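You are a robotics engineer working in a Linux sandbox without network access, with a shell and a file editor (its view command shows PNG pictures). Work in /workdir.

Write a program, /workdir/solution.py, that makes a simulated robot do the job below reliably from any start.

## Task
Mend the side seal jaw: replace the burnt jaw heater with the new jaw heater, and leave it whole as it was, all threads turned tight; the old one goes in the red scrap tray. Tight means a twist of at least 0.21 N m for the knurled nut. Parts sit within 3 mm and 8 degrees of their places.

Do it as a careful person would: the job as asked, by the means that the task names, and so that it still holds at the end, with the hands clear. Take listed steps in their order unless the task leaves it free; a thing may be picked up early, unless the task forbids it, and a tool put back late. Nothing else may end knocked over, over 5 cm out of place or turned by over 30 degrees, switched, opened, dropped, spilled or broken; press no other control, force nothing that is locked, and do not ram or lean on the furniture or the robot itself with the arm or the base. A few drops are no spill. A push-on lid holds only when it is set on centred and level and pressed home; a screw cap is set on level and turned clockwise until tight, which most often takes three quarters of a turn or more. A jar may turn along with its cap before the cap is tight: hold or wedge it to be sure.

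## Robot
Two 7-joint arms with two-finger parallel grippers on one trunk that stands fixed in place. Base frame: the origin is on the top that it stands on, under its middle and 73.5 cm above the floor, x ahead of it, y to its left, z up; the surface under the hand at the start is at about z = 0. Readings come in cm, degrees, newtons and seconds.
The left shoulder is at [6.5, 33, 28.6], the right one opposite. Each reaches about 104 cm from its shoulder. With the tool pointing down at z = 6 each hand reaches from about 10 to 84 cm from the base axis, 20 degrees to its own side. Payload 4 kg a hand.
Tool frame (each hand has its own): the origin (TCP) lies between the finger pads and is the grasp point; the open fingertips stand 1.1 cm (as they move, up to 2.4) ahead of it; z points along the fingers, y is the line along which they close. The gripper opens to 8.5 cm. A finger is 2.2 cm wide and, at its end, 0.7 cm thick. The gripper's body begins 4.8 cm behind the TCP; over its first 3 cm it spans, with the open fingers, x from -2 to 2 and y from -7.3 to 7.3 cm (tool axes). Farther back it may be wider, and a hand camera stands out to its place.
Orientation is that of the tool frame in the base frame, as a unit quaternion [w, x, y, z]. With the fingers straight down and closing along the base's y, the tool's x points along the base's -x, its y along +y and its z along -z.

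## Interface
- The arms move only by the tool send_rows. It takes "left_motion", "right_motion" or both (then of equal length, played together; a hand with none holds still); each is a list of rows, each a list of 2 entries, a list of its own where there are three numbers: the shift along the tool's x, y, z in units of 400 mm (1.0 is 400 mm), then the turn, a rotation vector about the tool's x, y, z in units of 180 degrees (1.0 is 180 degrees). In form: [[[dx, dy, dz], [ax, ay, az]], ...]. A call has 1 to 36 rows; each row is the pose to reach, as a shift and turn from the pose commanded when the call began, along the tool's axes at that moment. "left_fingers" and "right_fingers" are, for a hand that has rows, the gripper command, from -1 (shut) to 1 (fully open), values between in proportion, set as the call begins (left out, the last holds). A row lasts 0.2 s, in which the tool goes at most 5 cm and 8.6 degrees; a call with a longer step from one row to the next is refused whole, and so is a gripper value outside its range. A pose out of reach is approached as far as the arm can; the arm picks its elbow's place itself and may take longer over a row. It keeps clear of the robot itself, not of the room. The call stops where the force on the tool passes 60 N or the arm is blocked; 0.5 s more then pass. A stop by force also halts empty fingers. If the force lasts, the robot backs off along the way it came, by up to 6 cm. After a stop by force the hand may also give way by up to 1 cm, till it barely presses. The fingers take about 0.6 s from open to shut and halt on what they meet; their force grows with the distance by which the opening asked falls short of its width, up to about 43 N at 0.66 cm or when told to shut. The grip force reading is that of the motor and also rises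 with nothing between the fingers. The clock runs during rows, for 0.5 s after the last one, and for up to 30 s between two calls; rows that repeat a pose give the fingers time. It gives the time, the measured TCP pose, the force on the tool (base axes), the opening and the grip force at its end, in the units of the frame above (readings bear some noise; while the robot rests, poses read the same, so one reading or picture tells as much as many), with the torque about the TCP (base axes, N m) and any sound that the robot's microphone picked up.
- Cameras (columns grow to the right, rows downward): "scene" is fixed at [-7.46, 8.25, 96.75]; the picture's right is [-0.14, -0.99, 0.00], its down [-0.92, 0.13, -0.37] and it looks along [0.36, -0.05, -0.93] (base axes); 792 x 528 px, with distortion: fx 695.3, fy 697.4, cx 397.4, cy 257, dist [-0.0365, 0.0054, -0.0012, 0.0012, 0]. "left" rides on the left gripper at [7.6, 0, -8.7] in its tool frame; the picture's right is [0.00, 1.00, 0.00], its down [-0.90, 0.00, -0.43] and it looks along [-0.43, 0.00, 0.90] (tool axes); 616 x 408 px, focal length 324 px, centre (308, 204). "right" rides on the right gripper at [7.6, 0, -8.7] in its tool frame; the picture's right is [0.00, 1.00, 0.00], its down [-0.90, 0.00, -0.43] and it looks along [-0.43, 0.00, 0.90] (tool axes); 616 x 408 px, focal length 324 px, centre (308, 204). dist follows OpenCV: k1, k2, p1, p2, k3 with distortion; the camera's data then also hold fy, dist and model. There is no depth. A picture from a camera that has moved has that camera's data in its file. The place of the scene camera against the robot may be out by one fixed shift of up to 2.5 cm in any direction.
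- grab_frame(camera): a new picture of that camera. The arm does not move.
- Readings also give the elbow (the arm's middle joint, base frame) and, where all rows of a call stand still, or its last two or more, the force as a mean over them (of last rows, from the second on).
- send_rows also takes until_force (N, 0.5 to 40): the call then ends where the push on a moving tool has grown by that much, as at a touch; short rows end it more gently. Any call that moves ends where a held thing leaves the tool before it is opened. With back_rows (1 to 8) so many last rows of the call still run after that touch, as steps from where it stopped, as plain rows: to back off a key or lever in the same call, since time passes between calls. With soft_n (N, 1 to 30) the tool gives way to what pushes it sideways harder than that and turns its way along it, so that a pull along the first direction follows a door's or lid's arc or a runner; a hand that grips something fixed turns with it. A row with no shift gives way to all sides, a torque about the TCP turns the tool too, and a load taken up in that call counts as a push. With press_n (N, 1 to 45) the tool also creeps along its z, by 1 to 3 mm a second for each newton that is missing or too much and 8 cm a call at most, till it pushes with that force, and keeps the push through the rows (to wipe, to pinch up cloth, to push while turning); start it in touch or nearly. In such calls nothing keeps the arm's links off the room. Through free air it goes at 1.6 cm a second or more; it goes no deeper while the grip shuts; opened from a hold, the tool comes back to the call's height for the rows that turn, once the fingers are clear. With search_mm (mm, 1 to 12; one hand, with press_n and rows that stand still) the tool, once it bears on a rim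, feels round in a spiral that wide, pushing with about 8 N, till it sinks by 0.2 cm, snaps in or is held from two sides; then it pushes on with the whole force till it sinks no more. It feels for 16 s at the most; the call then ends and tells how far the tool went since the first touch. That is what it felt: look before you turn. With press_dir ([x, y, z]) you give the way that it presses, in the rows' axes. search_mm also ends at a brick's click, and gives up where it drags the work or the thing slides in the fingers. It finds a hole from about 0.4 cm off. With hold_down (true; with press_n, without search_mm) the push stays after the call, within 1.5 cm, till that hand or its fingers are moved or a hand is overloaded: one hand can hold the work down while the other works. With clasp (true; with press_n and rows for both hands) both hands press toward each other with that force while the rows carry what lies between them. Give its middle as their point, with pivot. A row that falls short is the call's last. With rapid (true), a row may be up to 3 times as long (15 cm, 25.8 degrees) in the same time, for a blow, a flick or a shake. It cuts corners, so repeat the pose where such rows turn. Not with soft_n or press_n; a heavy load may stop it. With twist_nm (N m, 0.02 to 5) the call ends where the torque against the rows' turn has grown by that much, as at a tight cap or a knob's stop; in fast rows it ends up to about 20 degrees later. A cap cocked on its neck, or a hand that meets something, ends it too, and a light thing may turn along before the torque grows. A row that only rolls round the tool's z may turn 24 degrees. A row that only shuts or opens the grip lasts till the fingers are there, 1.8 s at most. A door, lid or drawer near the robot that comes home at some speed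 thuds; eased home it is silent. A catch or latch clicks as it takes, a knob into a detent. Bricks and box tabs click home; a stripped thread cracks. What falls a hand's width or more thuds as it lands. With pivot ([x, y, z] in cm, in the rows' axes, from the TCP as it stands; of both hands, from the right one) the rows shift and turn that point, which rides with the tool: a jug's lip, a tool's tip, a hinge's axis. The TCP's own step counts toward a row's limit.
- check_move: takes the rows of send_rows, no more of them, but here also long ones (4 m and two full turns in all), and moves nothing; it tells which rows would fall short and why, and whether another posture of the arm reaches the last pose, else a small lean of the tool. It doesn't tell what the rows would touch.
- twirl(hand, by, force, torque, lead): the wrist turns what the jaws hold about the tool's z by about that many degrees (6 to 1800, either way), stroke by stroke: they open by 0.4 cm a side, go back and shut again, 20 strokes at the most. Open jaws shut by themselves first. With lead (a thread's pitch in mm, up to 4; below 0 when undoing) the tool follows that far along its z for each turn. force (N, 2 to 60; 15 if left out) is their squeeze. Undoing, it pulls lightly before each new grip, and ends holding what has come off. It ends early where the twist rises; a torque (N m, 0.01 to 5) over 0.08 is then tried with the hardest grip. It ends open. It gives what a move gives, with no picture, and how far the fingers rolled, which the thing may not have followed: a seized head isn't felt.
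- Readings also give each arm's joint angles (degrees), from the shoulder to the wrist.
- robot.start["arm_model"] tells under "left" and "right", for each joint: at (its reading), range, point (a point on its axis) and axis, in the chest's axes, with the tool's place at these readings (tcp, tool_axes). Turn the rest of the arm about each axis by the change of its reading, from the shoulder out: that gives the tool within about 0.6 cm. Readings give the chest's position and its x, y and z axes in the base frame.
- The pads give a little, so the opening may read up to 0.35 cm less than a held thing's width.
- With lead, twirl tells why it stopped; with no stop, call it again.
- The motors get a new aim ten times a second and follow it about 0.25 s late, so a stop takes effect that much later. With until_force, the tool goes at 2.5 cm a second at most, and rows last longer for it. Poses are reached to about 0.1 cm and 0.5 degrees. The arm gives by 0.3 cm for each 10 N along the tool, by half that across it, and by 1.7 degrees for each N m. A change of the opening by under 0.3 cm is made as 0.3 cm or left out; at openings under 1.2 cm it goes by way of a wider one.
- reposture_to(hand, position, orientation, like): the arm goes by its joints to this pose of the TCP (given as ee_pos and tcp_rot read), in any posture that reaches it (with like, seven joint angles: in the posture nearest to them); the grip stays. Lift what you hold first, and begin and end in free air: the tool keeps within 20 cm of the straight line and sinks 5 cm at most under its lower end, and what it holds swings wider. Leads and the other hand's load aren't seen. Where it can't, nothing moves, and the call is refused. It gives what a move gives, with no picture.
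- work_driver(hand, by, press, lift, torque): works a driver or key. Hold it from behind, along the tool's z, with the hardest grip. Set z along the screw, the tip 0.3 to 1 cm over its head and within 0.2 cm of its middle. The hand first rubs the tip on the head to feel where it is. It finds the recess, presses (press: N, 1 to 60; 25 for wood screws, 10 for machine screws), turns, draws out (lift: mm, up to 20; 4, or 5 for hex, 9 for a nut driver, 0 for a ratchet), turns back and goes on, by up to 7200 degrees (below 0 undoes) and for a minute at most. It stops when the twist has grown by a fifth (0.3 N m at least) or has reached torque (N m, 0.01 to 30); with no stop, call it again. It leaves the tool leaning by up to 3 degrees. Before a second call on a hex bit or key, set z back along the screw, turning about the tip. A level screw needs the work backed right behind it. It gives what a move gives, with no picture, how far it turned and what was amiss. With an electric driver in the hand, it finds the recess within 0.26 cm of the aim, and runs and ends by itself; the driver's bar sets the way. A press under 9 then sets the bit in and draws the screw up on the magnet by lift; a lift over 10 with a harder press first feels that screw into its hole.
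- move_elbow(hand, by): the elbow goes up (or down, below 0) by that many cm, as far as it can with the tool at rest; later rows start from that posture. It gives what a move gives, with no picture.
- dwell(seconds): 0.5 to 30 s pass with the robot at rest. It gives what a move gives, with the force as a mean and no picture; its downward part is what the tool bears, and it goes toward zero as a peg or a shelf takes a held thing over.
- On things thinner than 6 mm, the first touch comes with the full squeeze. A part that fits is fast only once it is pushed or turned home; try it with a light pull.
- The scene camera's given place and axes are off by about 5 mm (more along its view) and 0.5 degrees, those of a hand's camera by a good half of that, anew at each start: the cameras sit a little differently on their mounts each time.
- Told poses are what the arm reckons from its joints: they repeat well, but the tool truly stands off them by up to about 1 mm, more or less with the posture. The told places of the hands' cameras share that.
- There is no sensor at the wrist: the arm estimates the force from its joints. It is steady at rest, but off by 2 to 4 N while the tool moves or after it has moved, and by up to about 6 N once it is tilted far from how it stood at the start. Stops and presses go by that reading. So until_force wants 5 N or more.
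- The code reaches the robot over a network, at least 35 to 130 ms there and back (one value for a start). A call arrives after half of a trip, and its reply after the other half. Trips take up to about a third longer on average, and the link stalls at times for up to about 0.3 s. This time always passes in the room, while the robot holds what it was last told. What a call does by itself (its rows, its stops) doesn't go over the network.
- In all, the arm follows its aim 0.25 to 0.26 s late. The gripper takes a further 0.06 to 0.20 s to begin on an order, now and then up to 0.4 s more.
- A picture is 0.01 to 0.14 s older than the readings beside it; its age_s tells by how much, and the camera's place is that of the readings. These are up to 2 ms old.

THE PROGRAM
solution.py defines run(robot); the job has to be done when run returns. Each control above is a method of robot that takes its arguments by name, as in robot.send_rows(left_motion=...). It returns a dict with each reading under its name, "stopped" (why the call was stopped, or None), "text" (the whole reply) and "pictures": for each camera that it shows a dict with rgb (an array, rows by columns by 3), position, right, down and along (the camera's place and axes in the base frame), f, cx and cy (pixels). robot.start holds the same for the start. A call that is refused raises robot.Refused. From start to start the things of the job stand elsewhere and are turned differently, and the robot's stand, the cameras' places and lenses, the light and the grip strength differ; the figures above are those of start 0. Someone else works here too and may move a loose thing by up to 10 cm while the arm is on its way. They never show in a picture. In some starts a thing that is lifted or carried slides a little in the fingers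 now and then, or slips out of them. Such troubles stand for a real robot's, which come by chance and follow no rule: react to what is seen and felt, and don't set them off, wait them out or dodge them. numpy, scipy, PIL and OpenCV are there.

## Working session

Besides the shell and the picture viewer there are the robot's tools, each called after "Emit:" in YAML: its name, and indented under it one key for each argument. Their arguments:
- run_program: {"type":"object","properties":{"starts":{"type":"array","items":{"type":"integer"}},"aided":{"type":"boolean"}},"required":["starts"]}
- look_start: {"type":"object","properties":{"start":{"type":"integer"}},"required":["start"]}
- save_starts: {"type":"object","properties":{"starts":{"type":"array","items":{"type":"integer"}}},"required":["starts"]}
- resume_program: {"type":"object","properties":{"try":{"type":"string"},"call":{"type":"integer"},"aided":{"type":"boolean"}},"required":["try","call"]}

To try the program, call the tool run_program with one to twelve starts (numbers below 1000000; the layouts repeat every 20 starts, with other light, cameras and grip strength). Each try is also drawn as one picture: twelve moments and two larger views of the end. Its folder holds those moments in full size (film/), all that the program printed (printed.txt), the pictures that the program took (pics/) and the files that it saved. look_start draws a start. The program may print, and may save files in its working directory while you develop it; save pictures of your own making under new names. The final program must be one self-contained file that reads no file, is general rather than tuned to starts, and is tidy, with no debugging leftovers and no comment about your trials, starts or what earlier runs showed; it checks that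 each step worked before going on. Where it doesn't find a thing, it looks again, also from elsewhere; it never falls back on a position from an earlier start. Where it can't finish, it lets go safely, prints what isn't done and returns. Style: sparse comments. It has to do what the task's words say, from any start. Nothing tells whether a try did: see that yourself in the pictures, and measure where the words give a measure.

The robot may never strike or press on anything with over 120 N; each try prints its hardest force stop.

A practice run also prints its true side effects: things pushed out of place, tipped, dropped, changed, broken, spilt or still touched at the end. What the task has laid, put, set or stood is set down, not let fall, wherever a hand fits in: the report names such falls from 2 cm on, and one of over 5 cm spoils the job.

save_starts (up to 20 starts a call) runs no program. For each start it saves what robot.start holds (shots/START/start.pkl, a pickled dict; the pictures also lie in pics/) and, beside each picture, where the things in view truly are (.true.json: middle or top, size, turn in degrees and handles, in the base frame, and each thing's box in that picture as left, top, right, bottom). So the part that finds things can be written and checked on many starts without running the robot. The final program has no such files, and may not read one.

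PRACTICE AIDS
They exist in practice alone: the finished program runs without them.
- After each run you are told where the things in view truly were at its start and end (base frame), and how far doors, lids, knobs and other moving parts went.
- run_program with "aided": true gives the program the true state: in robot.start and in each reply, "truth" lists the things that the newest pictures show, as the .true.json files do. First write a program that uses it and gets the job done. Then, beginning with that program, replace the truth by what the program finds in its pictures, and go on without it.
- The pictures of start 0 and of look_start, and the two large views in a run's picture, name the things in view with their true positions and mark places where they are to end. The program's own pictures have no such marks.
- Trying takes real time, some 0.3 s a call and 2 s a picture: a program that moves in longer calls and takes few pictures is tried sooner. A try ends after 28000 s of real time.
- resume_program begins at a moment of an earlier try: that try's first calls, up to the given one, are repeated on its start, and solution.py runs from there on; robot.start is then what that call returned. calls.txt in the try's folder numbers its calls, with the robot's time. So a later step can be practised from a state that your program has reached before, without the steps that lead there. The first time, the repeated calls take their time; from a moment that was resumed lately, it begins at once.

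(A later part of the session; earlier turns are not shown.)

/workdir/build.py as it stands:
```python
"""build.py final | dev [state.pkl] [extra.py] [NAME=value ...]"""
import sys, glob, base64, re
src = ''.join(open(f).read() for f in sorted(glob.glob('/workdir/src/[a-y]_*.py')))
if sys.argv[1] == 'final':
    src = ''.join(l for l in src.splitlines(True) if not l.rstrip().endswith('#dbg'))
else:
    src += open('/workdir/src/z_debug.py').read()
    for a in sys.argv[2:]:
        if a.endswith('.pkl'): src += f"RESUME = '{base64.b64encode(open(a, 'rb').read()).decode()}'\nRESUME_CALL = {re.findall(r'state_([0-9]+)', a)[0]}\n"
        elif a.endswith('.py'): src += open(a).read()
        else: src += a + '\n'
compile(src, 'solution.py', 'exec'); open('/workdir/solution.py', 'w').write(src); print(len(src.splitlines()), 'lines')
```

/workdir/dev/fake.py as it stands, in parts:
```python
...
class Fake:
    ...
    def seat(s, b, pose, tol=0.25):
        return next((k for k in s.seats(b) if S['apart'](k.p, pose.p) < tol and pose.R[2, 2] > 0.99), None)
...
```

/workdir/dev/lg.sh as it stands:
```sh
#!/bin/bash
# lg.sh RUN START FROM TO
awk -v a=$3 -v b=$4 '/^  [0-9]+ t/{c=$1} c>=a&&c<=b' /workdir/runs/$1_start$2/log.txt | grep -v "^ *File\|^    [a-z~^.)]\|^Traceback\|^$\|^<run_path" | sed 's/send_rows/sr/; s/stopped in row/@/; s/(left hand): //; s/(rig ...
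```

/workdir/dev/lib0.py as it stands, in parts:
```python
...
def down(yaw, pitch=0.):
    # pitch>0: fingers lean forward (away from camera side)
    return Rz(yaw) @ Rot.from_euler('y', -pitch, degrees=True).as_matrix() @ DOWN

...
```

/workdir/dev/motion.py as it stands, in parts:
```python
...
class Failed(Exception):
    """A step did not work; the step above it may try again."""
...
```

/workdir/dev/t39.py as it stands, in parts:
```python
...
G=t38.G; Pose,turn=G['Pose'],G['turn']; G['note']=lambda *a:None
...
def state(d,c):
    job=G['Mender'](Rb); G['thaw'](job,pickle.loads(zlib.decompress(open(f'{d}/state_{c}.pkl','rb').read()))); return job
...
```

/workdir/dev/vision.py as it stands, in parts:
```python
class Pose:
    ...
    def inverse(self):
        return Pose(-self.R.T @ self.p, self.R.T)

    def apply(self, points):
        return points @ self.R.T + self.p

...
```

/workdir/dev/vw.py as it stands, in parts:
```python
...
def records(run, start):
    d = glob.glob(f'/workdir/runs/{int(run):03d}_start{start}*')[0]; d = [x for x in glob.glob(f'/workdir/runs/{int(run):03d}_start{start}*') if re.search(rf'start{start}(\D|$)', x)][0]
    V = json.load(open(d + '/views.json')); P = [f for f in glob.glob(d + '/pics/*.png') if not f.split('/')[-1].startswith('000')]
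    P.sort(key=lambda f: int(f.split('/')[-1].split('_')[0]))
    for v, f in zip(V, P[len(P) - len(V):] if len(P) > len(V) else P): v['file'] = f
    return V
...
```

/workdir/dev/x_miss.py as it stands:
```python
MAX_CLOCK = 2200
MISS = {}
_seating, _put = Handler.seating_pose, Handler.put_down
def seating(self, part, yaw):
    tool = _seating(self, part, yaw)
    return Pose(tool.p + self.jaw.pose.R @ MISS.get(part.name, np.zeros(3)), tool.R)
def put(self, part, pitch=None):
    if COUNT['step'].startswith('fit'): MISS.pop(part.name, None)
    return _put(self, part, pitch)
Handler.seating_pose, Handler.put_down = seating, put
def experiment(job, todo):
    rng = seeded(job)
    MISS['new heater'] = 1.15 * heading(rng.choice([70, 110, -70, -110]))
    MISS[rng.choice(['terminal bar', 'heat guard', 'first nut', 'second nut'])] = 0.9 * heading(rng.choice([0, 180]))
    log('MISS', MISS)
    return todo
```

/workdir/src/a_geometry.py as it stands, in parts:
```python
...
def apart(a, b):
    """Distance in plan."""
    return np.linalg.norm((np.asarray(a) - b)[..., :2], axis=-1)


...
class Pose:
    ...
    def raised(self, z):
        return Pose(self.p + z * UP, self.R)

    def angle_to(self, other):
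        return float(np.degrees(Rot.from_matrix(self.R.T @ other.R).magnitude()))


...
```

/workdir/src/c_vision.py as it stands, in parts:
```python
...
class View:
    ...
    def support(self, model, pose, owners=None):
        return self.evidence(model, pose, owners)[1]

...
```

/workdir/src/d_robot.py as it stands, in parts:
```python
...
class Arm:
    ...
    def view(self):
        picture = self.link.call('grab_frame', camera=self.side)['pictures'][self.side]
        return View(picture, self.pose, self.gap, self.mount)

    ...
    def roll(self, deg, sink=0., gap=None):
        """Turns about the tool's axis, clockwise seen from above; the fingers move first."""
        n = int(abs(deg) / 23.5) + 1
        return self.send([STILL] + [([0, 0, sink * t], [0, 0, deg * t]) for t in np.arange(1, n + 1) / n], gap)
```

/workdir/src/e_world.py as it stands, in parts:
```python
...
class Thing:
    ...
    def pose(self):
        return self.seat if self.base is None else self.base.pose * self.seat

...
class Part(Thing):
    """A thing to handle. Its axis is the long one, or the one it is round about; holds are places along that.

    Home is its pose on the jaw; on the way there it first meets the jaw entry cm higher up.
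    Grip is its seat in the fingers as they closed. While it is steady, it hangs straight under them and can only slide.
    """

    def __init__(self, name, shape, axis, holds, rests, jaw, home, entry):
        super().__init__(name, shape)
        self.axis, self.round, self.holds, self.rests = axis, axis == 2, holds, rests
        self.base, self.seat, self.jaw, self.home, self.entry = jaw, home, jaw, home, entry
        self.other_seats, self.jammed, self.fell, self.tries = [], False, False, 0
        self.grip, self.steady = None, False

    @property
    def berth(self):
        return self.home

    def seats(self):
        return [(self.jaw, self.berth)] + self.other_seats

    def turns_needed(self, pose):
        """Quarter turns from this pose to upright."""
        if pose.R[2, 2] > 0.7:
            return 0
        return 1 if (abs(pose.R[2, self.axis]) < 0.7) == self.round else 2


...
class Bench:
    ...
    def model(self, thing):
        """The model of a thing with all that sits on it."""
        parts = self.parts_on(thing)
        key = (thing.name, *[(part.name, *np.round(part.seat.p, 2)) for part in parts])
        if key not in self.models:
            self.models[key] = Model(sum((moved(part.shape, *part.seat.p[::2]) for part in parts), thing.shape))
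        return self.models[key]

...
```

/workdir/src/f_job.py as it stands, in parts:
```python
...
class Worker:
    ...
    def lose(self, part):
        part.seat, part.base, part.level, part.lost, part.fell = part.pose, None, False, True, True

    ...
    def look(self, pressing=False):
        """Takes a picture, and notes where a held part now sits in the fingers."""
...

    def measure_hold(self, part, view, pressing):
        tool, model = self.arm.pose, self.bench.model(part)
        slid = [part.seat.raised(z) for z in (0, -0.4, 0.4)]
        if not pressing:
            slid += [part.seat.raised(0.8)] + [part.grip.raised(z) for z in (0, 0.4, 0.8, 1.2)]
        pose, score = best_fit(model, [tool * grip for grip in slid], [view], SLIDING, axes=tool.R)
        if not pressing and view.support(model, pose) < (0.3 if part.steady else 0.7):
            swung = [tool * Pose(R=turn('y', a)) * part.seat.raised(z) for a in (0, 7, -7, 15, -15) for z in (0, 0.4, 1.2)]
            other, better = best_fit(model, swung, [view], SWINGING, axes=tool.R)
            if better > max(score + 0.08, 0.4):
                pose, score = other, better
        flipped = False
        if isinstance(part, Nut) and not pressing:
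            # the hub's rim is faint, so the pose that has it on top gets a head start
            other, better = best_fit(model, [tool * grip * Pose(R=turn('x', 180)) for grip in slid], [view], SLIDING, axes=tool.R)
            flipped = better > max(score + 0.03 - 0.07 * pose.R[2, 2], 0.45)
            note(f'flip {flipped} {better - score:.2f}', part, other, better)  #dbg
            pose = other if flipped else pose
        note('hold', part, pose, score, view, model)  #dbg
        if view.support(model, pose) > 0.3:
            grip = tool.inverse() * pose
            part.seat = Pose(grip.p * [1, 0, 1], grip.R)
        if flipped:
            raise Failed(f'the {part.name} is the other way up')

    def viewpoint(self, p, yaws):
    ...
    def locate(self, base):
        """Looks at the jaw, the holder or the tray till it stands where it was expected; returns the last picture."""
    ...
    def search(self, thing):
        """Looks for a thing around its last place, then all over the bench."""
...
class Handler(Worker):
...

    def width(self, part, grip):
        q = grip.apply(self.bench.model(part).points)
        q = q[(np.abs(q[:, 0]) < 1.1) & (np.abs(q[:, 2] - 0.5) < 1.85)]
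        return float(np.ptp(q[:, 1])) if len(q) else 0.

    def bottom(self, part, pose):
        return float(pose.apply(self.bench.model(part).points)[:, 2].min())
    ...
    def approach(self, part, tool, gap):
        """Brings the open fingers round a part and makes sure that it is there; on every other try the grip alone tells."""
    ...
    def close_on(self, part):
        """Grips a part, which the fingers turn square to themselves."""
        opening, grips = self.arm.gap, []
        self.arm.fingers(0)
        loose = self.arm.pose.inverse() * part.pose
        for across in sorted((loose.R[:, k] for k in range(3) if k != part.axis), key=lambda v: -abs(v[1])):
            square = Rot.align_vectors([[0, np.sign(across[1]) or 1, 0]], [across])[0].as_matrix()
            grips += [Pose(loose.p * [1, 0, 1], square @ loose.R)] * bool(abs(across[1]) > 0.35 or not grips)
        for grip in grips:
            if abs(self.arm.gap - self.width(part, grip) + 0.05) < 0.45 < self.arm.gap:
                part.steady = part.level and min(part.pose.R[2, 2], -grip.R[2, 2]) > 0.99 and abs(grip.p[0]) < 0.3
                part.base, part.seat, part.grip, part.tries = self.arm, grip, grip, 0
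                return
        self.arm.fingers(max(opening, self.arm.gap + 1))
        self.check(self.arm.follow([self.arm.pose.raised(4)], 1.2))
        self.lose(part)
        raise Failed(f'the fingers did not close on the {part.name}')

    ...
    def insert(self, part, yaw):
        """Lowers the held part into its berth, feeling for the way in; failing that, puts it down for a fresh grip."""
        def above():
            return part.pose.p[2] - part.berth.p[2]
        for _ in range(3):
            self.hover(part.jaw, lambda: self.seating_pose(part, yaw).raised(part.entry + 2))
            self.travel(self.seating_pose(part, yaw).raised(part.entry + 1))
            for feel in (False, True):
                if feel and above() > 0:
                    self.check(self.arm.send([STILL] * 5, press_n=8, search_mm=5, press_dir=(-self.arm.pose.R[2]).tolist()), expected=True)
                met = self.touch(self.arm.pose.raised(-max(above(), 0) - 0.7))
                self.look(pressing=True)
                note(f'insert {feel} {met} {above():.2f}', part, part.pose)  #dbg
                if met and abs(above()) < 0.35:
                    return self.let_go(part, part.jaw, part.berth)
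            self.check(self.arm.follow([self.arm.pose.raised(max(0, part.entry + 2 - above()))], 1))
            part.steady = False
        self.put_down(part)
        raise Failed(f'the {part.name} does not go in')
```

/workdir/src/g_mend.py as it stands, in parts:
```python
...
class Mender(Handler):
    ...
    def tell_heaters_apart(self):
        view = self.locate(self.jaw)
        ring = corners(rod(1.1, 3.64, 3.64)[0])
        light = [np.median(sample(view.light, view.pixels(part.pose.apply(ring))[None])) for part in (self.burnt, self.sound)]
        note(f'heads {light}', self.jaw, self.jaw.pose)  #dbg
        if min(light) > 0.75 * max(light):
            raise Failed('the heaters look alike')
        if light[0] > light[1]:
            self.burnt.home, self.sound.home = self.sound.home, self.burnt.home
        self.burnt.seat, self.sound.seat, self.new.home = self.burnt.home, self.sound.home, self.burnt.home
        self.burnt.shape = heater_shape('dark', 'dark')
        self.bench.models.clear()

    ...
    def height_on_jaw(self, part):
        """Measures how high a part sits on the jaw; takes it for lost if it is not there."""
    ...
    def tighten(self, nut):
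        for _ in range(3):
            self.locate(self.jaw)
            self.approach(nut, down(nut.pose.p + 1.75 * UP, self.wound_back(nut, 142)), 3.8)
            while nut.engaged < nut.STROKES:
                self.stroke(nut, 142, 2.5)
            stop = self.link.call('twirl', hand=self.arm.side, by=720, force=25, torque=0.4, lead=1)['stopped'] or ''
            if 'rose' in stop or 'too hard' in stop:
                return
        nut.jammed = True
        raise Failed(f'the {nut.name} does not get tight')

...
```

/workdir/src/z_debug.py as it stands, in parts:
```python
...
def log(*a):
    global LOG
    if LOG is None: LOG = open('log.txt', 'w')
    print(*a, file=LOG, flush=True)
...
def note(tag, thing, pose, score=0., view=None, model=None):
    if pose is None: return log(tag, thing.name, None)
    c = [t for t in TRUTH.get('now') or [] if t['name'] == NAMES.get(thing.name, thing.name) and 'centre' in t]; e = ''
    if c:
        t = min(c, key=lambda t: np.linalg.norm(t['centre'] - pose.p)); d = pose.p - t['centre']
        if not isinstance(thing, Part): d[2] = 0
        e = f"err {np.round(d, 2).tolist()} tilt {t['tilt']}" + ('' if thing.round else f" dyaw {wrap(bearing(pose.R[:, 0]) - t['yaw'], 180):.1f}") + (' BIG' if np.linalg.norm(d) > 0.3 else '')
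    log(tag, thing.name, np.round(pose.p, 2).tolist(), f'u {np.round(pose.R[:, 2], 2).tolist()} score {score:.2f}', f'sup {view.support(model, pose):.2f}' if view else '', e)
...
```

```bash
cd /workdir && cp -r src old/src_030 && python3 - <<'E'
import re
p='src/f_job.py'; s=open(p).read()
old="""        if view.support(model, pose) > 0.3:
            grip = tool.inverse() * pose
            part.seat = Pose(grip.p * [1, 0, 1], grip.R)
"""
new="""        grip = tool.inverse() * pose
        if view.support(model, pose) > 0.3 and self.width(part, grip.raised(-0.1)) > self.arm.gap - 0.1:
            part.seat = Pose(grip.p * [1, 0, 1], grip.R)
        else: note('hold kept', part, part.pose)  #dbg
"""
assert old in s; s=s.replace(old,new)
w='''    def width(self, part, grip):
        q = grip.apply(self.bench.model(part).points)
        q = q[(np.abs(q[:, 0]) < 1.1) & (np.abs(q[:, 2] - 0.5) < 1.85)]
        return float(np.ptp(q[:, 1])) if len(q) else 0.

'''
assert w in s; s=s.replace(w,'')
s=s.replace("    def measure_hold(self", w.replace("grip):\n",'grip):\n        """How wide the part is between the pads."""\n',1)+"    def measure_hold(self")
old="""                part.steady = part.level and min(part.pose.R[2, 2], -grip.R[2, 2]) > 0.99 and abs(grip.p[0]) < 0.3
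                part.base, part.seat, part.grip, part.tries = self.arm, grip, grip, 0
"""
new="""                part.base, part.seat, part.grip, part.steady, part.tries = self.arm, grip, grip, part.level, 0
"""
assert old in s; s=s.replace(old,new)
old="""                if met and abs(above()) < 0.35:
"""
new="""                if met and abs(above()) < 0.35 and apart(part.pose.p, (part.jaw.pose * part.berth).p) < 0.8:
"""
assert old in s; s=s.replace(old,new)
open(p,'w').write(s)
p='src/e_world.py'; s=open(p).read()
old="While it is steady, it hangs straight under them and can only slide."
assert old in s; s=s.replace(old,"While it is steady, it may slide there but is unlikely to swing.")
open(p,'w').write(s)
E
grep -n "351 t\|OOPS\|STEP" runs/030_start55/log.txt | tail -20; dev/lg.sh 030 55 330 375 | cut -c1-190; sed -n 1,60p src/b_shapes.py
```

```text
78:STEP take off the heat guard call 114 t 301.0
100:STEP take off the terminal bar call 131 t 331.1
120:STEP pick out the burnt heater call 146 t 359.6
126:STEP scrap the burnt heater call 149 t 365.3
156:STEP fit the new heater call 171 t 399.9
222:OOPS the new heater does not go in call 215
261:STEP fit the terminal bar call 234 t 535.6
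289:STEP fit the heat guard call 252 t 567.4
316:STEP fit the first nut call 269 t 598.0
358:STEP fit the second nut call 326 t 745.1
393:  351 t781.8 grab_frame l n [29.0, -0.82, 16.04] yp[-169.0, 0.0] g3.79 F[0.1, 2.3, 0.0] J[82, 26, 36, 107, -19, 53, -47]   view 70
395:OOPS the second nut is not between the fingers call 351
426:OOPS the second nut is not between the fingers call 394
457:OOPS the second nut is not between the fingers call 407
488:OOPS the second nut is not between the fingers call 420
519:OOPS the second nut is not between the fingers call 433
550:OOPS the second nut is not between the fingers call 446
581:OOPS the second nut is not between the fingers call 459
612:OOPS the second nut is not between the fingers call 472
626:OOPS it fails again and again call 472
  330 t750.6 sr l n2 [20.58, -4.91, 13.22] yp[-204.0, -0.0] g5.57 F[-0.5, 2.0, -1.1] J[89, 27, 28, 110, -17, 47, -28]   
  331 t754.1 sr l n11 [20.44, -4.88, 13.11] yp[81.0, 0.0] g4.97 F[0.9, 0.9, 0.4] J[74, 26, 7, 109, -4, 45, 35]   
  332 t755.7 sr l n4 [20.54, -4.93, 5.97] yp[81.0, -0.0] g4.97 F[-1.3, 0.8, -0.2] J[73, 34, 7, 114, -7, 33, 37]   
  333 t757.6 sr l n7 [20.62, -4.87, 2.61] yp[81.0, -0.0] g4.97 F[-0.1, 1.0, 2.1] J[72, 38, 5, 114, -8, 27, 38] until_force   
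  334 t757.6 grab_frame l n [20.62, -4.87, 2.61] yp[81.0, -0.0] g4.97 F[-0.1, 1.0, 2.1] J[72, 38, 5, 114, -8, 27, 38]   view 65
shows second nut 0.70 second nut [20.49, -4.87, 0.8] u [0.0, 0.0, 1.0] score 0.66 sup 0.70 err [-0.01, 0.03, 0.0] tilt 0
  335 t758.9 sr l n1 [20.62, -4.88, 2.62] yp[81.0, -0.0] g2.81 F[-0.1, 0.8, 2.1] J[72, 38, 5, 114, -8, 27, 38]   
  336 t761.5 sr l n10 [20.55, -4.89, 13.65] yp[81.0, 0.0] g2.81 F[1.0, 0.7, -2.0] J[75, 26, 9, 109, -5, 46, 35]   
  337 t765.3 sr l n16 [28.08, -1.0, 18.92] yp[-169.0, -0.0] g2.81 F[-1.5, 0.4, -0.4] J[85, 23, 39, 106, -17, 57, -51]   
  338 t765.3 grab_frame l n [28.08, -1.0, 18.92] yp[-169.0, -0.0] g2.81 F[-1.5, 0.4, -0.4] J[85, 23, 39, 106, -17, 57, -51]   view 66
flip False -0.30 second nut [28.1, -1.02, 17.5] u [0.0, 0.0, -1.0] score 0.49  err [-0.0, -0.02, 0.4] tilt 0 BIG
hold second nut [28.11, -1.01, 17.09] u [-0.0, -0.0, 1.0] score 0.79 sup 0.86 err [0.01, -0.01, -0.01] tilt 0
sight jaw [33.52, 0.19, -0.0] u [0.0, -0.0, 1.0] score 0.79 sup 0.79 err [0.02, -0.01, 0.0] tilt 0 dyaw 0.4
  339 t766.5 sr l n1 [28.22, -1.0, 18.05] yp[-169.0, 0.0] g2.81 F[-0.4, 1.6, 0.1] J[84, 24, 38, 106, -18, 55, -50]   
  340 t768.7 sr l n14 [28.13, -0.97, 17.0] yp[-169.0, 0.0] g2.81 F[-0.3, 2.7, 1.5] J[84, 25, 37, 107, -19, 54, -49] until_force @ 8 touch
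  341 t768.7 grab_frame l n [28.13, -0.97, 17.0] yp[-169.0, 0.0] g2.81 F[-0.3, 2.7, 1.5] J[84, 25, 37, 107, -19, 54, -49]   view 67
hold second nut [28.11, -0.96, 15.1] u [0.01, 0.0, 1.0] score 0.64 sup 0.76 err [-0.09, 0.04, -0.1] tilt 1
insert False True 0.80 second nut [28.12, -0.98, 15.1] u [0.01, 0.0, 1.0] score 0.00  err [-0.08, 0.02, -0.1] tilt 1
  342 t773.6 sr l n5 [27.73, -1.13, 16.44] yp[-169.0, 0.0] g2.81 F[-0.1, 0.8, 0.8] J[84, 25, 37, 108, -19, 54, -50] search_mm @ 5 it sank and bears again, or is held from
  343 t774.8 sr l n5 [27.73, -1.14, 16.4] yp[-169.0, 0.0] g2.81 F[0.5, 0.2, -0.4] J[84, 26, 37, 108, -19, 53, -50] until_force @ 3 touch
  344 t774.8 grab_frame l n [27.73, -1.14, 16.4] yp[-169.0, 0.0] g2.81 F[0.5, 0.2, -0.4] J[84, 26, 37, 108, -19, 53, -50]   view 68
hold second nut [27.66, -1.16, 14.43] u [0.0, -0.0, 1.0] score 0.42 sup 0.43 err [-0.14, 0.04, -0.17] tilt 8
insert True True 0.13 second nut [27.66, -1.15, 14.43] u [0.0, -0.0, 1.0] score 0.00  err [-0.14, 0.05, -0.17] tilt 8
  345 t775.9 sr l n1 [27.73, -1.14, 16.4] yp[-169.0, 0.0] g3.89 F[0.6, 0.2, 0.2] J[84, 26, 37, 108, -19, 53, -50]  thud 
  346 t776.9 sr l n2 [27.76, -1.19, 19.13] yp[-169.0, -0.0] g3.89 F[-0.2, 2.4, -1.9] J[85, 23, 38, 105, -16, 58, -52]   
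  347 t778.2 sr l n4 [33.51, 0.29, 20.04] yp[-168.0, 0.0] g5.47 F[-0.9, 0.7, -0.8] J[76, 25, 38, 100, -18, 61, -44]   
  348 t778.2 grab_frame l n [33.51, 0.29, 20.04] yp[-168.0, 0.0] g5.47 F[-0.9, 0.7, -0.8] J[76, 25, 38, 100, -18, 61, -44]   view 69
sight jaw [33.51, 0.17, -0.0] u [0.0, -0.0, 1.0] score 0.80 sup 0.77 
  349 t779.6 sr l n3 [29.07, -0.91, 19.55] yp[-169.0, -0.0] g3.79 F[0.9, 0.9, 0.4] J[83, 23, 37, 104, -16, 58, -51]   
  350 t781.8 sr l n8 [29.0, -0.82, 16.04] yp[-169.0, 0.0] g3.79 F[0.1, 2.3, 0.0] J[82, 26, 36, 107, -19, 53, -47] until_force   
  351 t781.8 grab_frame l n [29.0, -0.82, 16.04] yp[-169.0, 0.0] g3.79 F[0.1, 2.3, 0.0] J[82, 26, 36, 107, -19, 53, -47]   view 70
shows second nut 0.03 jaw [33.5, 0.18, -0.0] u [0.0, -0.0, 1.0] score 0.67 sup 0.60 
OOPS the second nut is not between the fingers call 351
  352 t782.9 sr l n2 [28.99, -0.8, 19.05] yp[-169.0, 0.0] g3.79 F[1.5, 0.5, -1.6] J[83, 23, 37, 105, -17, 58, -50]   
  353 t784.1 sr l n3 [33.48, 0.23, 19.97] yp[-168.0, 0.0] g5.47 F[-1.1, 0.9, -0.8] J[76, 25, 37, 100, -17, 61, -45]   
  354 t784.1 grab_frame l n [33.48, 0.23, 19.97] yp[-168.0, 0.0] g5.47 F[-1.1, 0.9, -0.8] J[76, 25, 37, 100, -17, 61, -45]   view 71
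sight jaw [33.51, 0.15, -0.0] u [0.0, -0.0, 1.0] score 0.81 sup 0.78 
  355 t785.5 sr l n3 [29.02, -0.9, 19.61] yp[-169.0, -0.0] g3.79 F[2.2, 0.3, -0.4] J[84, 23, 38, 104, -16, 58, -50]   
  356 t787.6 sr l n8 [29.05, -0.78, 15.98] yp[-169.0, 0.0] g3.79 F[-0.4, 2.3, 1.3] J[81, 26, 36, 107, -19, 53, -47] until_force   
  357 t787.6 grab_frame l n [29.05, -0.78, 15.98] yp[-169.0, 0.0] g3.79 F[-0.4, 2.3, 1.3] J[81, 26, 36, 107, -19, 53, -47]   view 72
shows second nut 0.02 jaw [33.48, 0.15, -0.0] u [0.0, -0.0, 1.0] score 0.67 sup 0.59 
# ---------------------------------------------------------------- shapes: lists of upright convex prisms (outline, bottom, top, tint)

def block(length, width, z0, z1, tint=None, x=0., y=0.):
    return [(np.array([[1, 1], [-1, 1], [-1, -1], [1, -1]]) * [length / 2, width / 2] + [x, y], z0, z1, tint)]


def rod(diameter, z0, z1, tint=None, x=0.):
    a = np.linspace(0, 2 * np.pi, 28, endpoint=False)
    return [(np.stack([np.cos(a), np.sin(a)], 1) * diameter / 2 + [x, 0], z0, z1, tint)]


def rounded(length, width, z0, z1, tint, radius):
    a = np.radians([90 * k + d for k in range(4) for d in (0, 30, 60, 90)])
    centres = np.repeat(block(length - 2 * radius, width - 2 * radius, z0, z1)[0][0], 4, axis=0)
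    return [(centres + radius * np.stack([np.cos(a), np.sin(a)], 1), z0, z1, tint)]


def holes(diameter, z0, z1, xs=(0,)):
    """The two mouths of holes that run from z0 up to z1."""
    return [prism for x in xs for prism in rod(diameter, z1, z1 + 0.005, 'hole', x) + rod(diameter, z0, z0 - 0.005, 'hole', x)]


def moved(shape, x, z):
    return [(outline + [x, 0], z0 + z, z1 + z, tint) for outline, z0, z1, tint in shape]


def corners(prism):
    outline, z0, z1, _ = prism
    return np.vstack([np.c_[outline, np.full(len(outline), z)] for z in (z0, z1)])


def heater_shape(shaft, head):
    return rod(1.2, -4.3, 1.8, shaft) + rod(1.59, 1.8, 3.64, head) + rod(0.39, 3.64, 4.33, shaft)


STUD, BORE, SOCKETS = 4.59, 2.1, (-6.75, 2.25, 6.75)
NUT = rod(2.7, -0.37, 0.8, 'steel') + rod(1.62, -0.8, -0.37, 'steel') + holes(0.66, -0.8, 0.8)
BAR = block(11.36, 2.8, -0.8, 0.8, 'brown') + holes(0.73, -0.8, 0.8, (STUD, -STUD)) + holes(0.84, -0.8, 0.8, (BORE, -BORE))
GUARD = (block(12.4, 4.2, 1.14, 1.4, 'yellow') + holes(0.8, 1.14, 1.4, (STUD, -STUD))
         + block(12.4, 0.26, -1.4, 1.14, 'yellow', y=1.97) + block(12.4, 0.26, -1.4, 1.14, 'yellow', y=-1.97))
JAW = (block(15.86, 9.8, 0, 1.2, 'white') + block(11.2, 3.55, 1.2, 9, 'yellow') + rod(1.17, 9, 10.88, 'green')
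       + [prism for x in (STUD, -STUD) for prism in rod(1.37, 9, 10.95, 'steel', x) + rod(0.54, 10.95, 14.3, 'steel', x)])
JAW_SOLID = block(16, 10, 0, 1.4) + JAW[1:]
HOLDER = block(18, 5, 0, 3.3, 'white') + holes(1.35, 0, 3.3, SOCKETS) + holes(0.75, 0, 3.3, (-2.25,))
TRAY = rounded(18.1, 12.6, 4.6, 5, 'red', 1.8) + rounded(16.2, 10.7, 5, 5.005, 'hole', 1) + rounded(17, 11.5, 0, 4.6, 'red', 1.3)
TRAY_WALLS = block(17, 11.5, 0, 0.4) + [prism for s in (1, -1) for thick, top in ((1.5, 3), (0.9, 5)) for prism in
                                        block(18.1, thick, 0, top, y=s * (12.6 - thick) / 2) + block(thick, 12.6, 0, top, x=s * (18.1 - thick) / 2)]


def finger_reach(gap):
    return float(np.interp(gap, [2.8, 4.2, 6.4, 8.5], [2.38, 2.22, 1.8, 1.1]))


def hand_outline(gap):
    """What the hand covers in its own camera's picture."""
    tip, shape = finger_reach(gap), block(4, 15, -7, -5.3)
    for s in (1, -1):
        shape += block(2.3, 1.4, -6, tip + 0.1, y=s * (gap / 2 + 0.65)) + block(3, 2, -6, tip - 3.3, y=s * (gap / 2 + 1.1))
        shape += block(2.6, 6, -6, tip - 4, y=s * (gap / 2 + 3.3))
    return shape
```

```bash
cd /workdir && grep -h "twirl" runs/029_*/log.txt runs/030_*/log.txt | sed 's/.* g\([0-9.]*\) .*\]/\1/' | cut -c1-110 | sort | uniq -c | sort -k2 -n | sed -n '1,5p;$p'; grep -h -A1 "^heights" runs/029_*/log.txt runs/025_*/log.txt | grep "^heights" | grep "13\.[5-9]" | sed 's/np.float64//g' | cut -c1-70 | sort | head -4
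python3 - <<'E'
p='/workdir/src/g_mend.py'; s=open(p).read()
old="""            self.locate(self.jaw)
            self.approach(nut, down("""
new="""            self.height_on_jaw(nut)
            self.approach(nut, down("""
assert old in s; s=s.replace(old,new)
old="""            if 'rose' in stop or 'too hard' in stop:
"""
new="""            if self.arm.gap < 2.3:
                self.lose(nut)
                raise Failed(f'the {nut.name} is not on its stud')
            if 'rose' in stop or 'too hard' in stop:
"""
assert old in s; s=s.replace(old,new)
open(p,'w').write(s)
E
cat > dev/t41.py <<'E'
"""Replays hold measurements of grips that are not upright."""
import sys,re,glob; sys.path.insert(0,'dev'); import numpy as np, vw, t39
from t39 import G,Pose,turn,state
from multiprocessing import Pool
def one(a):
    d,k,name,p,e,u,tilt,c=a; run,st=re.findall(r'\d+',d); r=vw.records(run,st)[k]; v=vw.view(G,r); job=state(d,c)
    job.arm=[x for x in job.arms if x.side==r['side']][0]; s=job.arm.side; part=[t for t in job.bench.things if t.name==name][0]
    for t in job.bench.things:
        if t is not part and t.base in job.arms: t.base,t.lost=None,True
    job.link.state.update({s+'_ee_pos':v.tool.p,s+'_tcp_rot':np.roll(G['Rot'].from_matrix(v.tool.R).as_quat(),1),s+'_finger_gap':r['gap']})
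    ut=np.array([0,0,1.]) if tilt<45 else np.array([0,0,-1.]) if tilt>135 else np.array([u[0],u[1],0])/np.hypot(*u[:2]); z=v.tool.R.T@ut; z[1]=0
    if np.linalg.norm(z)<0.5: return None
    z/=np.linalg.norm(z); y=np.array([0,1.,0]); R=np.c_[np.cross(y,z),y,z]; true=v.tool.inverse().apply(p-e)*[1,0,1]
    part.base,part.lost,part.seat,part.steady=job.arm,False,Pose(true,R),True; part.grip=part.seat
    job.arm.view=lambda: v; job.bench.absorb=lambda v:None; out=[]
    G['note']=lambda tag,t,pose,score=0,view=None,model=None: out.append(tag+(f' {view.support(model,pose):.2f}' if view else ''))
    try: job.look()
    except G['Failed']: pass
    return d[5:],k,name,tilt,np.round(part.seat.p-true,1)[::2].tolist(),round(part.seat.angle_to(part.grip)),out
A=[]
for d in sorted(glob.glob('runs/019_*')+glob.glob('runs/025_*')+glob.glob('runs/030_*')):
    L=open(d+'/log.txt').read().splitlines(); run,st=re.findall(r'\d+',d); R=vw.records(run,st)
    for i,l in enumerate(L):
        if l.startswith('STEP') or l.startswith('OOPS'): c=re.search(r'call (\d+)',l)[1]
        if re.search(r' view \d+$',l): k=int(l.split()[-1])
        if l.startswith('hold') and 'err' in l and not L[i+1].startswith('insert') and ('heater' in l or 'nut' in l):
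            p,u,e=(np.array(eval(x)) for x in re.findall(r'\[[^]]*\]',l)[:3]); tilt=int(re.search(r'tilt (\d+)',l)[1])
            if R[k]['R'][2][2]>-0.95 or tilt>45: A.append((d,k,' '.join(l.split()[1:3]),p,e,u,tilt,c))
with Pool() as P:
    for r in P.map(one,A): print(r)
E
python3 dev/t41.py
```

```text
      7 1.27   
      1 4.11 the twist at the wrist rose to the torque asked for  
      3 4.12 the twist at the wrist rose to the torque asked for  
      1 4.13 the twist at the wrist rose to the torque asked for  
      1 4.14 the twist at the wrist rose to the torque asked for  
      2 4.29 the twist at the wrist rose to the torque asked for  
heights [(0.56, (13.74)), (0.56, (13.74)), (0.11, (14.98))] jaw [33.65
heights [(0.57, (13.75)), (0.54, (13.75)), (0.16, (14.78))] jaw [33.8,
heights [(0.58, (13.72)), (0.15, (14.15)), (0.19, (14.75))] jaw [31.5,
heights [(0.62, (13.77)), (0.62, (13.78)), (0.17, (14.78))] jaw [33.77multiprocessing.pool.RemoteTraceback: 
"""
Traceback (most recent call last):
  File "/workdir/dev/t41.py", line 6, in one
    d,k,name,p,e,u,tilt,c=a; run,st=re.findall(r'\d+',d); r=vw.records(run,st)[k]; v=vw.view(G,r); job=state(d,c)
                                                                                     ~~~~~~~^^^^^
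  File "/workdir/dev/vw.py", line 13, in view
    pic = dict(r, rgb=cv2.imread(r['file'])[..., ::-1]); v = G['View'](pic, G['Pose'](r['p'], r['R']), r['gap'], G['Pose'](*r['mount'])); v.raw = pic['rgb'].copy(); v.tool = G['Pose'](r['p'], r['R']); return v
                                 ~^^^^^^^^
KeyError: 'file'
"""

The above exception was the direct cause of the following exception:

Traceback (most recent call last):
  File "/workdir/dev/t41.py", line 30, in <module>
    for r in P.map(one,A): print(r)
             ~~~~~^^^^^^^
KeyError: 'file'
```

```bash
cd /workdir && STEADY=1 python3 dev/t39.py
```

```text
('028_start315', 218, False, [0.03, 0.0, 4.45], np.float64(0.0))
('028_start315', 230, False, [-0.03, -0.0, 4.51], np.float64(0.0))
('028_start315', 240, False, [-0.07, -0.0, 4.51], np.float64(-0.0))
('028_start312', 348, False, [-0.08, 0.0, 1.89], np.float64(-0.0))
('028_start312', 354, True, [-0.05, 0.0, 1.85], np.float64(-3.0))
('028_start312', 360, True, [-0.06, 0.0, 1.86], np.float64(-3.0))
('028_start312', 362, True, [-0.03, 0.0, 1.84], np.float64(-3.0))
('028_start312', 370, True, [-0.04, 0.0, 1.89], np.float64(-3.0))
('028_start312', 385, True, [-0.02, 0.0, 1.87], np.float64(-3.0))
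heater False 0 62 bad: [('207', 25, 0.26, 0.0), ('303', 25, 0.28, 0.0)]
heater False -0.5 62 bad: [('207', 25, 0.29, 0.0)]
heater False -0.9 62 bad: [('207', 25, 0.26, 0.0)]
heater True 0 37 bad: []
heater True -0.5 37 bad: [('213', 35, -0.5, 0.0), ('315', 32, -0.5, 0.0)]
nut False 0 98 bad: []
nut False -0.5 98 bad: [('201', 12, -0.5, 0.0), ('201', 62, -0.5, 0.0), ('204', 46, -0.5, 0.0), ('213', 56, -0.5, 0.0), ('219', 8, -0.5, 0.0), ('219', 55, -0.5, 0.0), ('224', 46, -0.5, 0.0), ('224', 53, -0.5, 0.0), ('227', 46, -0.5, 0.0), ('244', 46, -0.5, 0.0), ('303', 68, -0.5, 0.0), ('304', 46, -0.5, 0.0), ('304', 54, -0.5, 0.0), ('307', 46, -0.5, 0.0), ('314', 54, -0.5, 0.0), ('316', 46, -0.5, 0.0), ('t46', 74, -0.5, 0.0), ('t46', 77, -0.5, 0.0), ('t46', 80, -0.5, 0.0), ('t46', 83, -0.5, 0.0), ('t49', 71, -0.5, 0.0), ('t52', 80, -0.5, 0.0), ('t55', 66, -0.5, 0.0)]
nut False -0.9 98 bad: [('201', 12, -0.9, 0.0), ('201', 62, -0.9, 0.0), ('204', 46, -0.9, 0.0), ('213', 56, -0.9, 0.0), ('219', 8, -0.9, 0.0), ('219', 55, -0.9, 0.0), ('224', 46, -0.9, 0.0), ('224', 53, -0.9, 0.0), ('227', 46, -0.9, 0.0), ('244', 46, -0.9, 0.0), ('303', 68, -0.9, 0.0), ('304', 46, -0.9, 0.0), ('304', 54, -0.9, 0.0), ('307', 46, -0.9, 0.0), ('314', 54, -0.9, 0.0), ('316', 46, -0.9, 0.0), ('t46', 74, -0.9, 0.0), ('t46', 77, -0.9, 0.0), ('t46', 80, -0.9, 0.0), ('t46', 83, -0.9, 0.0), ('t49', 71, -0.9, 0.0), ('t52', 80, -0.9, 0.0), ('t55', 66, -0.9, 0.0)]
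nut True 0 62 bad: []
nut True -0.5 62 bad: [('201', 63, -0.5, 0.0), ('213', 57, -0.5, 0.0), ('219', 56, -0.5, 0.0), ('224', 47, -0.5, 0.0), ('227', 47, -0.5, 0.0), ('244', 47, -0.5, 0.0), ('303', 69, -0.5, 0.0), ('303', 70, -0.5, 0.0), ('304', 47, -0.5, 0.0), ('304', 48, -0.5, 0.0), ('304', 55, -0.5, 0.0), ('307', 47, -0.5, 0.0), ('314', 55, -0.5, 0.0), ('314', 56, -0.5, 0.0), ('t46', 75, -0.5, 0.0), ('t46', 78, -0.5, 0.0), ('t46', 79, -0.5, 0.0), ('t46', 81, -0.5, 0.0), ('t49', 72, -0.5, 0.0), ('t52', 81, -0.5, 0.0), ('t55', 67, -0.5, 0.0)]
bar False 0 47 bad: []
bar False -0.5 47 bad: []
bar False -0.9 47 bad: []
bar True 0 24 bad: []
bar True -0.5 24 bad: []
guard False 0 59 bad: []
guard False -0.5 59 bad: []
guard False -0.9 59 bad: []
guard True 0 41 bad: []
guard True -0.5 41 bad: []
```

```bash
cd /workdir && python3 - <<'E'
p='/workdir/src/f_job.py'; s=open(p).read()
s=s.replace("self.width(part, grip.raised(-0.1)) > self.arm.gap - 0.1","self.width(part, grip) > self.width(part, part.grip) - 0.12")
open(p,'w').write(s)
E
sed -i "s/glob.glob('runs\/019_\*')+//" dev/t41.py; python3 dev/t41.py; STEADY=1 python3 dev/t39.py | tail -20
```

```text
('025_start207', 39, 'new heater', 88, [-0.0, 0.2], 0, ['hold 0.49'])
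('025_start207', 44, 'new heater', 2, [0.0, -0.2], 0, ['hold 0.75'])
('025_start244', 61, 'second nut', 91, [0.0, 0.0], 0, ['flip False -0.17', 'hold 0.76'])
('025_start244', 66, 'second nut', 1, [0.1, 0.2], 0, ['flip False -0.37', 'hold 0.69'])
('030_start58', 54, 'new heater', 87, [0.0, 0.0], 0, ['hold 0.62', 'hold kept'])
('030_start58', 55, 'new heater', 87, [0.0, 0.0], 0, ['hold 0.67', 'hold kept'])
('030_start58', 56, 'new heater', 87, [0.0, 0.0], 0, ['hold 0.55', 'hold kept'])
('030_start58', 57, 'new heater', 87, [0.0, 0.1], 0, ['hold 0.59'])
('030_start58', 62, 'new heater', 2, [0.1, -0.3], 0, ['hold 0.57'])
('030_start58', 67, 'new heater', 3, [0.1, -0.2], 0, ['hold 0.57'])
('030_start58', 72, 'new heater', 2, [0.0, -0.2], 0, ['hold 0.59'])
('030_start58', 77, 'new heater', 88, [0.0, -0.0], 0, ['hold 0.59'])
('030_start58', 82, 'new heater', 2, [0.0, -0.2], 0, ['hold 0.58'])
('030_start58', 87, 'new heater', 88, [0.1, -0.2], 0, ['hold 0.53'])
('030_start58', 92, 'new heater', 2, [0.0, -0.2], 0, ['hold 0.67'])
('030_start58', 97, 'new heater', 88, [0.0, 0.0], 0, ['hold 0.51', 'hold kept'])
('030_start58', 102, 'new heater', 3, [0.1, -0.4], 0, ['hold 0.51'])
('030_start58', 107, 'new heater', 88, [-0.0, -0.1], 0, ['hold 0.49'])
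('030_start58', 112, 'new heater', 2, [0.0, -0.3], 0, ['hold 0.56'])
('030_start58', 117, 'new heater', 88, [0.1, -0.2], 0, ['hold 0.52'])
('030_start58', 122, 'new heater', 2, [0.1, -0.3], 0, ['hold 0.60'])
('030_start58', 127, 'new heater', 88, [-0.2, 0.3], 0, ['hold 0.40'])
('030_start58', 132, 'new heater', 2, [0.0, -0.3], 0, ['hold 0.65'])
('030_start58', 137, 'new heater', 88, [0.0, 0.0], 0, ['hold 0.49', 'hold kept'])
('030_start58', 142, 'new heater', 6, [0.1, -0.7], 0, ['hold 0.43'])
('030_start58', 147, 'new heater', 88, [-0.0, -0.0], 0, ['hold 0.47'])
heater False 0 62 bad: [('207', 25, 0.26, 0.0), ('303', 25, 0.28, 0.0)]
heater False -0.5 62 bad: [('207', 25, 0.29, 0.0)]
heater False -0.9 62 bad: [('207', 25, 0.26, 0.0)]
heater True 0 37 bad: []
heater True -0.5 37 bad: [('213', 35, -0.5, 0.0), ('315', 32, -0.5, 0.0)]
nut False 0 98 bad: []
nut False -0.5 98 bad: []
nut False -0.9 98 bad: []
nut True 0 62 bad: []
nut True -0.5 62 bad: []
bar False 0 47 bad: []
bar False -0.5 47 bad: []
bar False -0.9 47 bad: []
bar True 0 24 bad: []
bar True -0.5 24 bad: []
guard False 0 59 bad: []
guard False -0.5 59 bad: []
guard False -0.9 59 bad: []
guard True 0 41 bad: []
guard True -0.5 41 bad: []
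```

```bash
cd /workdir && python3 build.py dev dev/x_miss.py && cat dev/x_inject.py && cat dev/summ.py | head -30
```

```text
1638 lines
MAX_CLOCK = 2400
def experiment(job, todo):
    rng = seeded(job); parts = [*job.nuts, job.guard, job.bar, job.burnt, job.new]
    for k in rng.choice(6, 2, replace=False):
        part = parts[k]; nth = 1 if k > 3 else int(rng.integers(1, 3))
        PLAN[(part.name, nth)] = rng.uniform(10, 60) if k > 3 else rng.uniform(6, 24)
    log('PLAN', PLAN); print('PLAN', PLAN)
    return todo
import sys, glob, re
for d in sorted(glob.glob(f'/workdir/runs/{sys.argv[1]}_start*'), key=lambda d: int(d.split('start')[1])):
    try: L = open(d + '/log.txt').read().splitlines()
    except OSError: print(d, 'no log'); continue
    last = [l for l in L if re.match(r'  \d+ t', l)][-1].split()
    print('==', d.split('/')[-1], 'calls', last[0], last[1], 'last step:', [l for l in L if l.startswith('STEP')][-1][5:])
    n = 0
    for l in L:
        if l.startswith('OOPS') or 'BIG' in l and not l.startswith(('survey', 'candidate')) or 'left the tool' in l or 'passed' in l:
            n += 1
            if n <= int(sys.argv[2] if len(sys.argv) > 2 else 6): print('    ', l[:190])
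```

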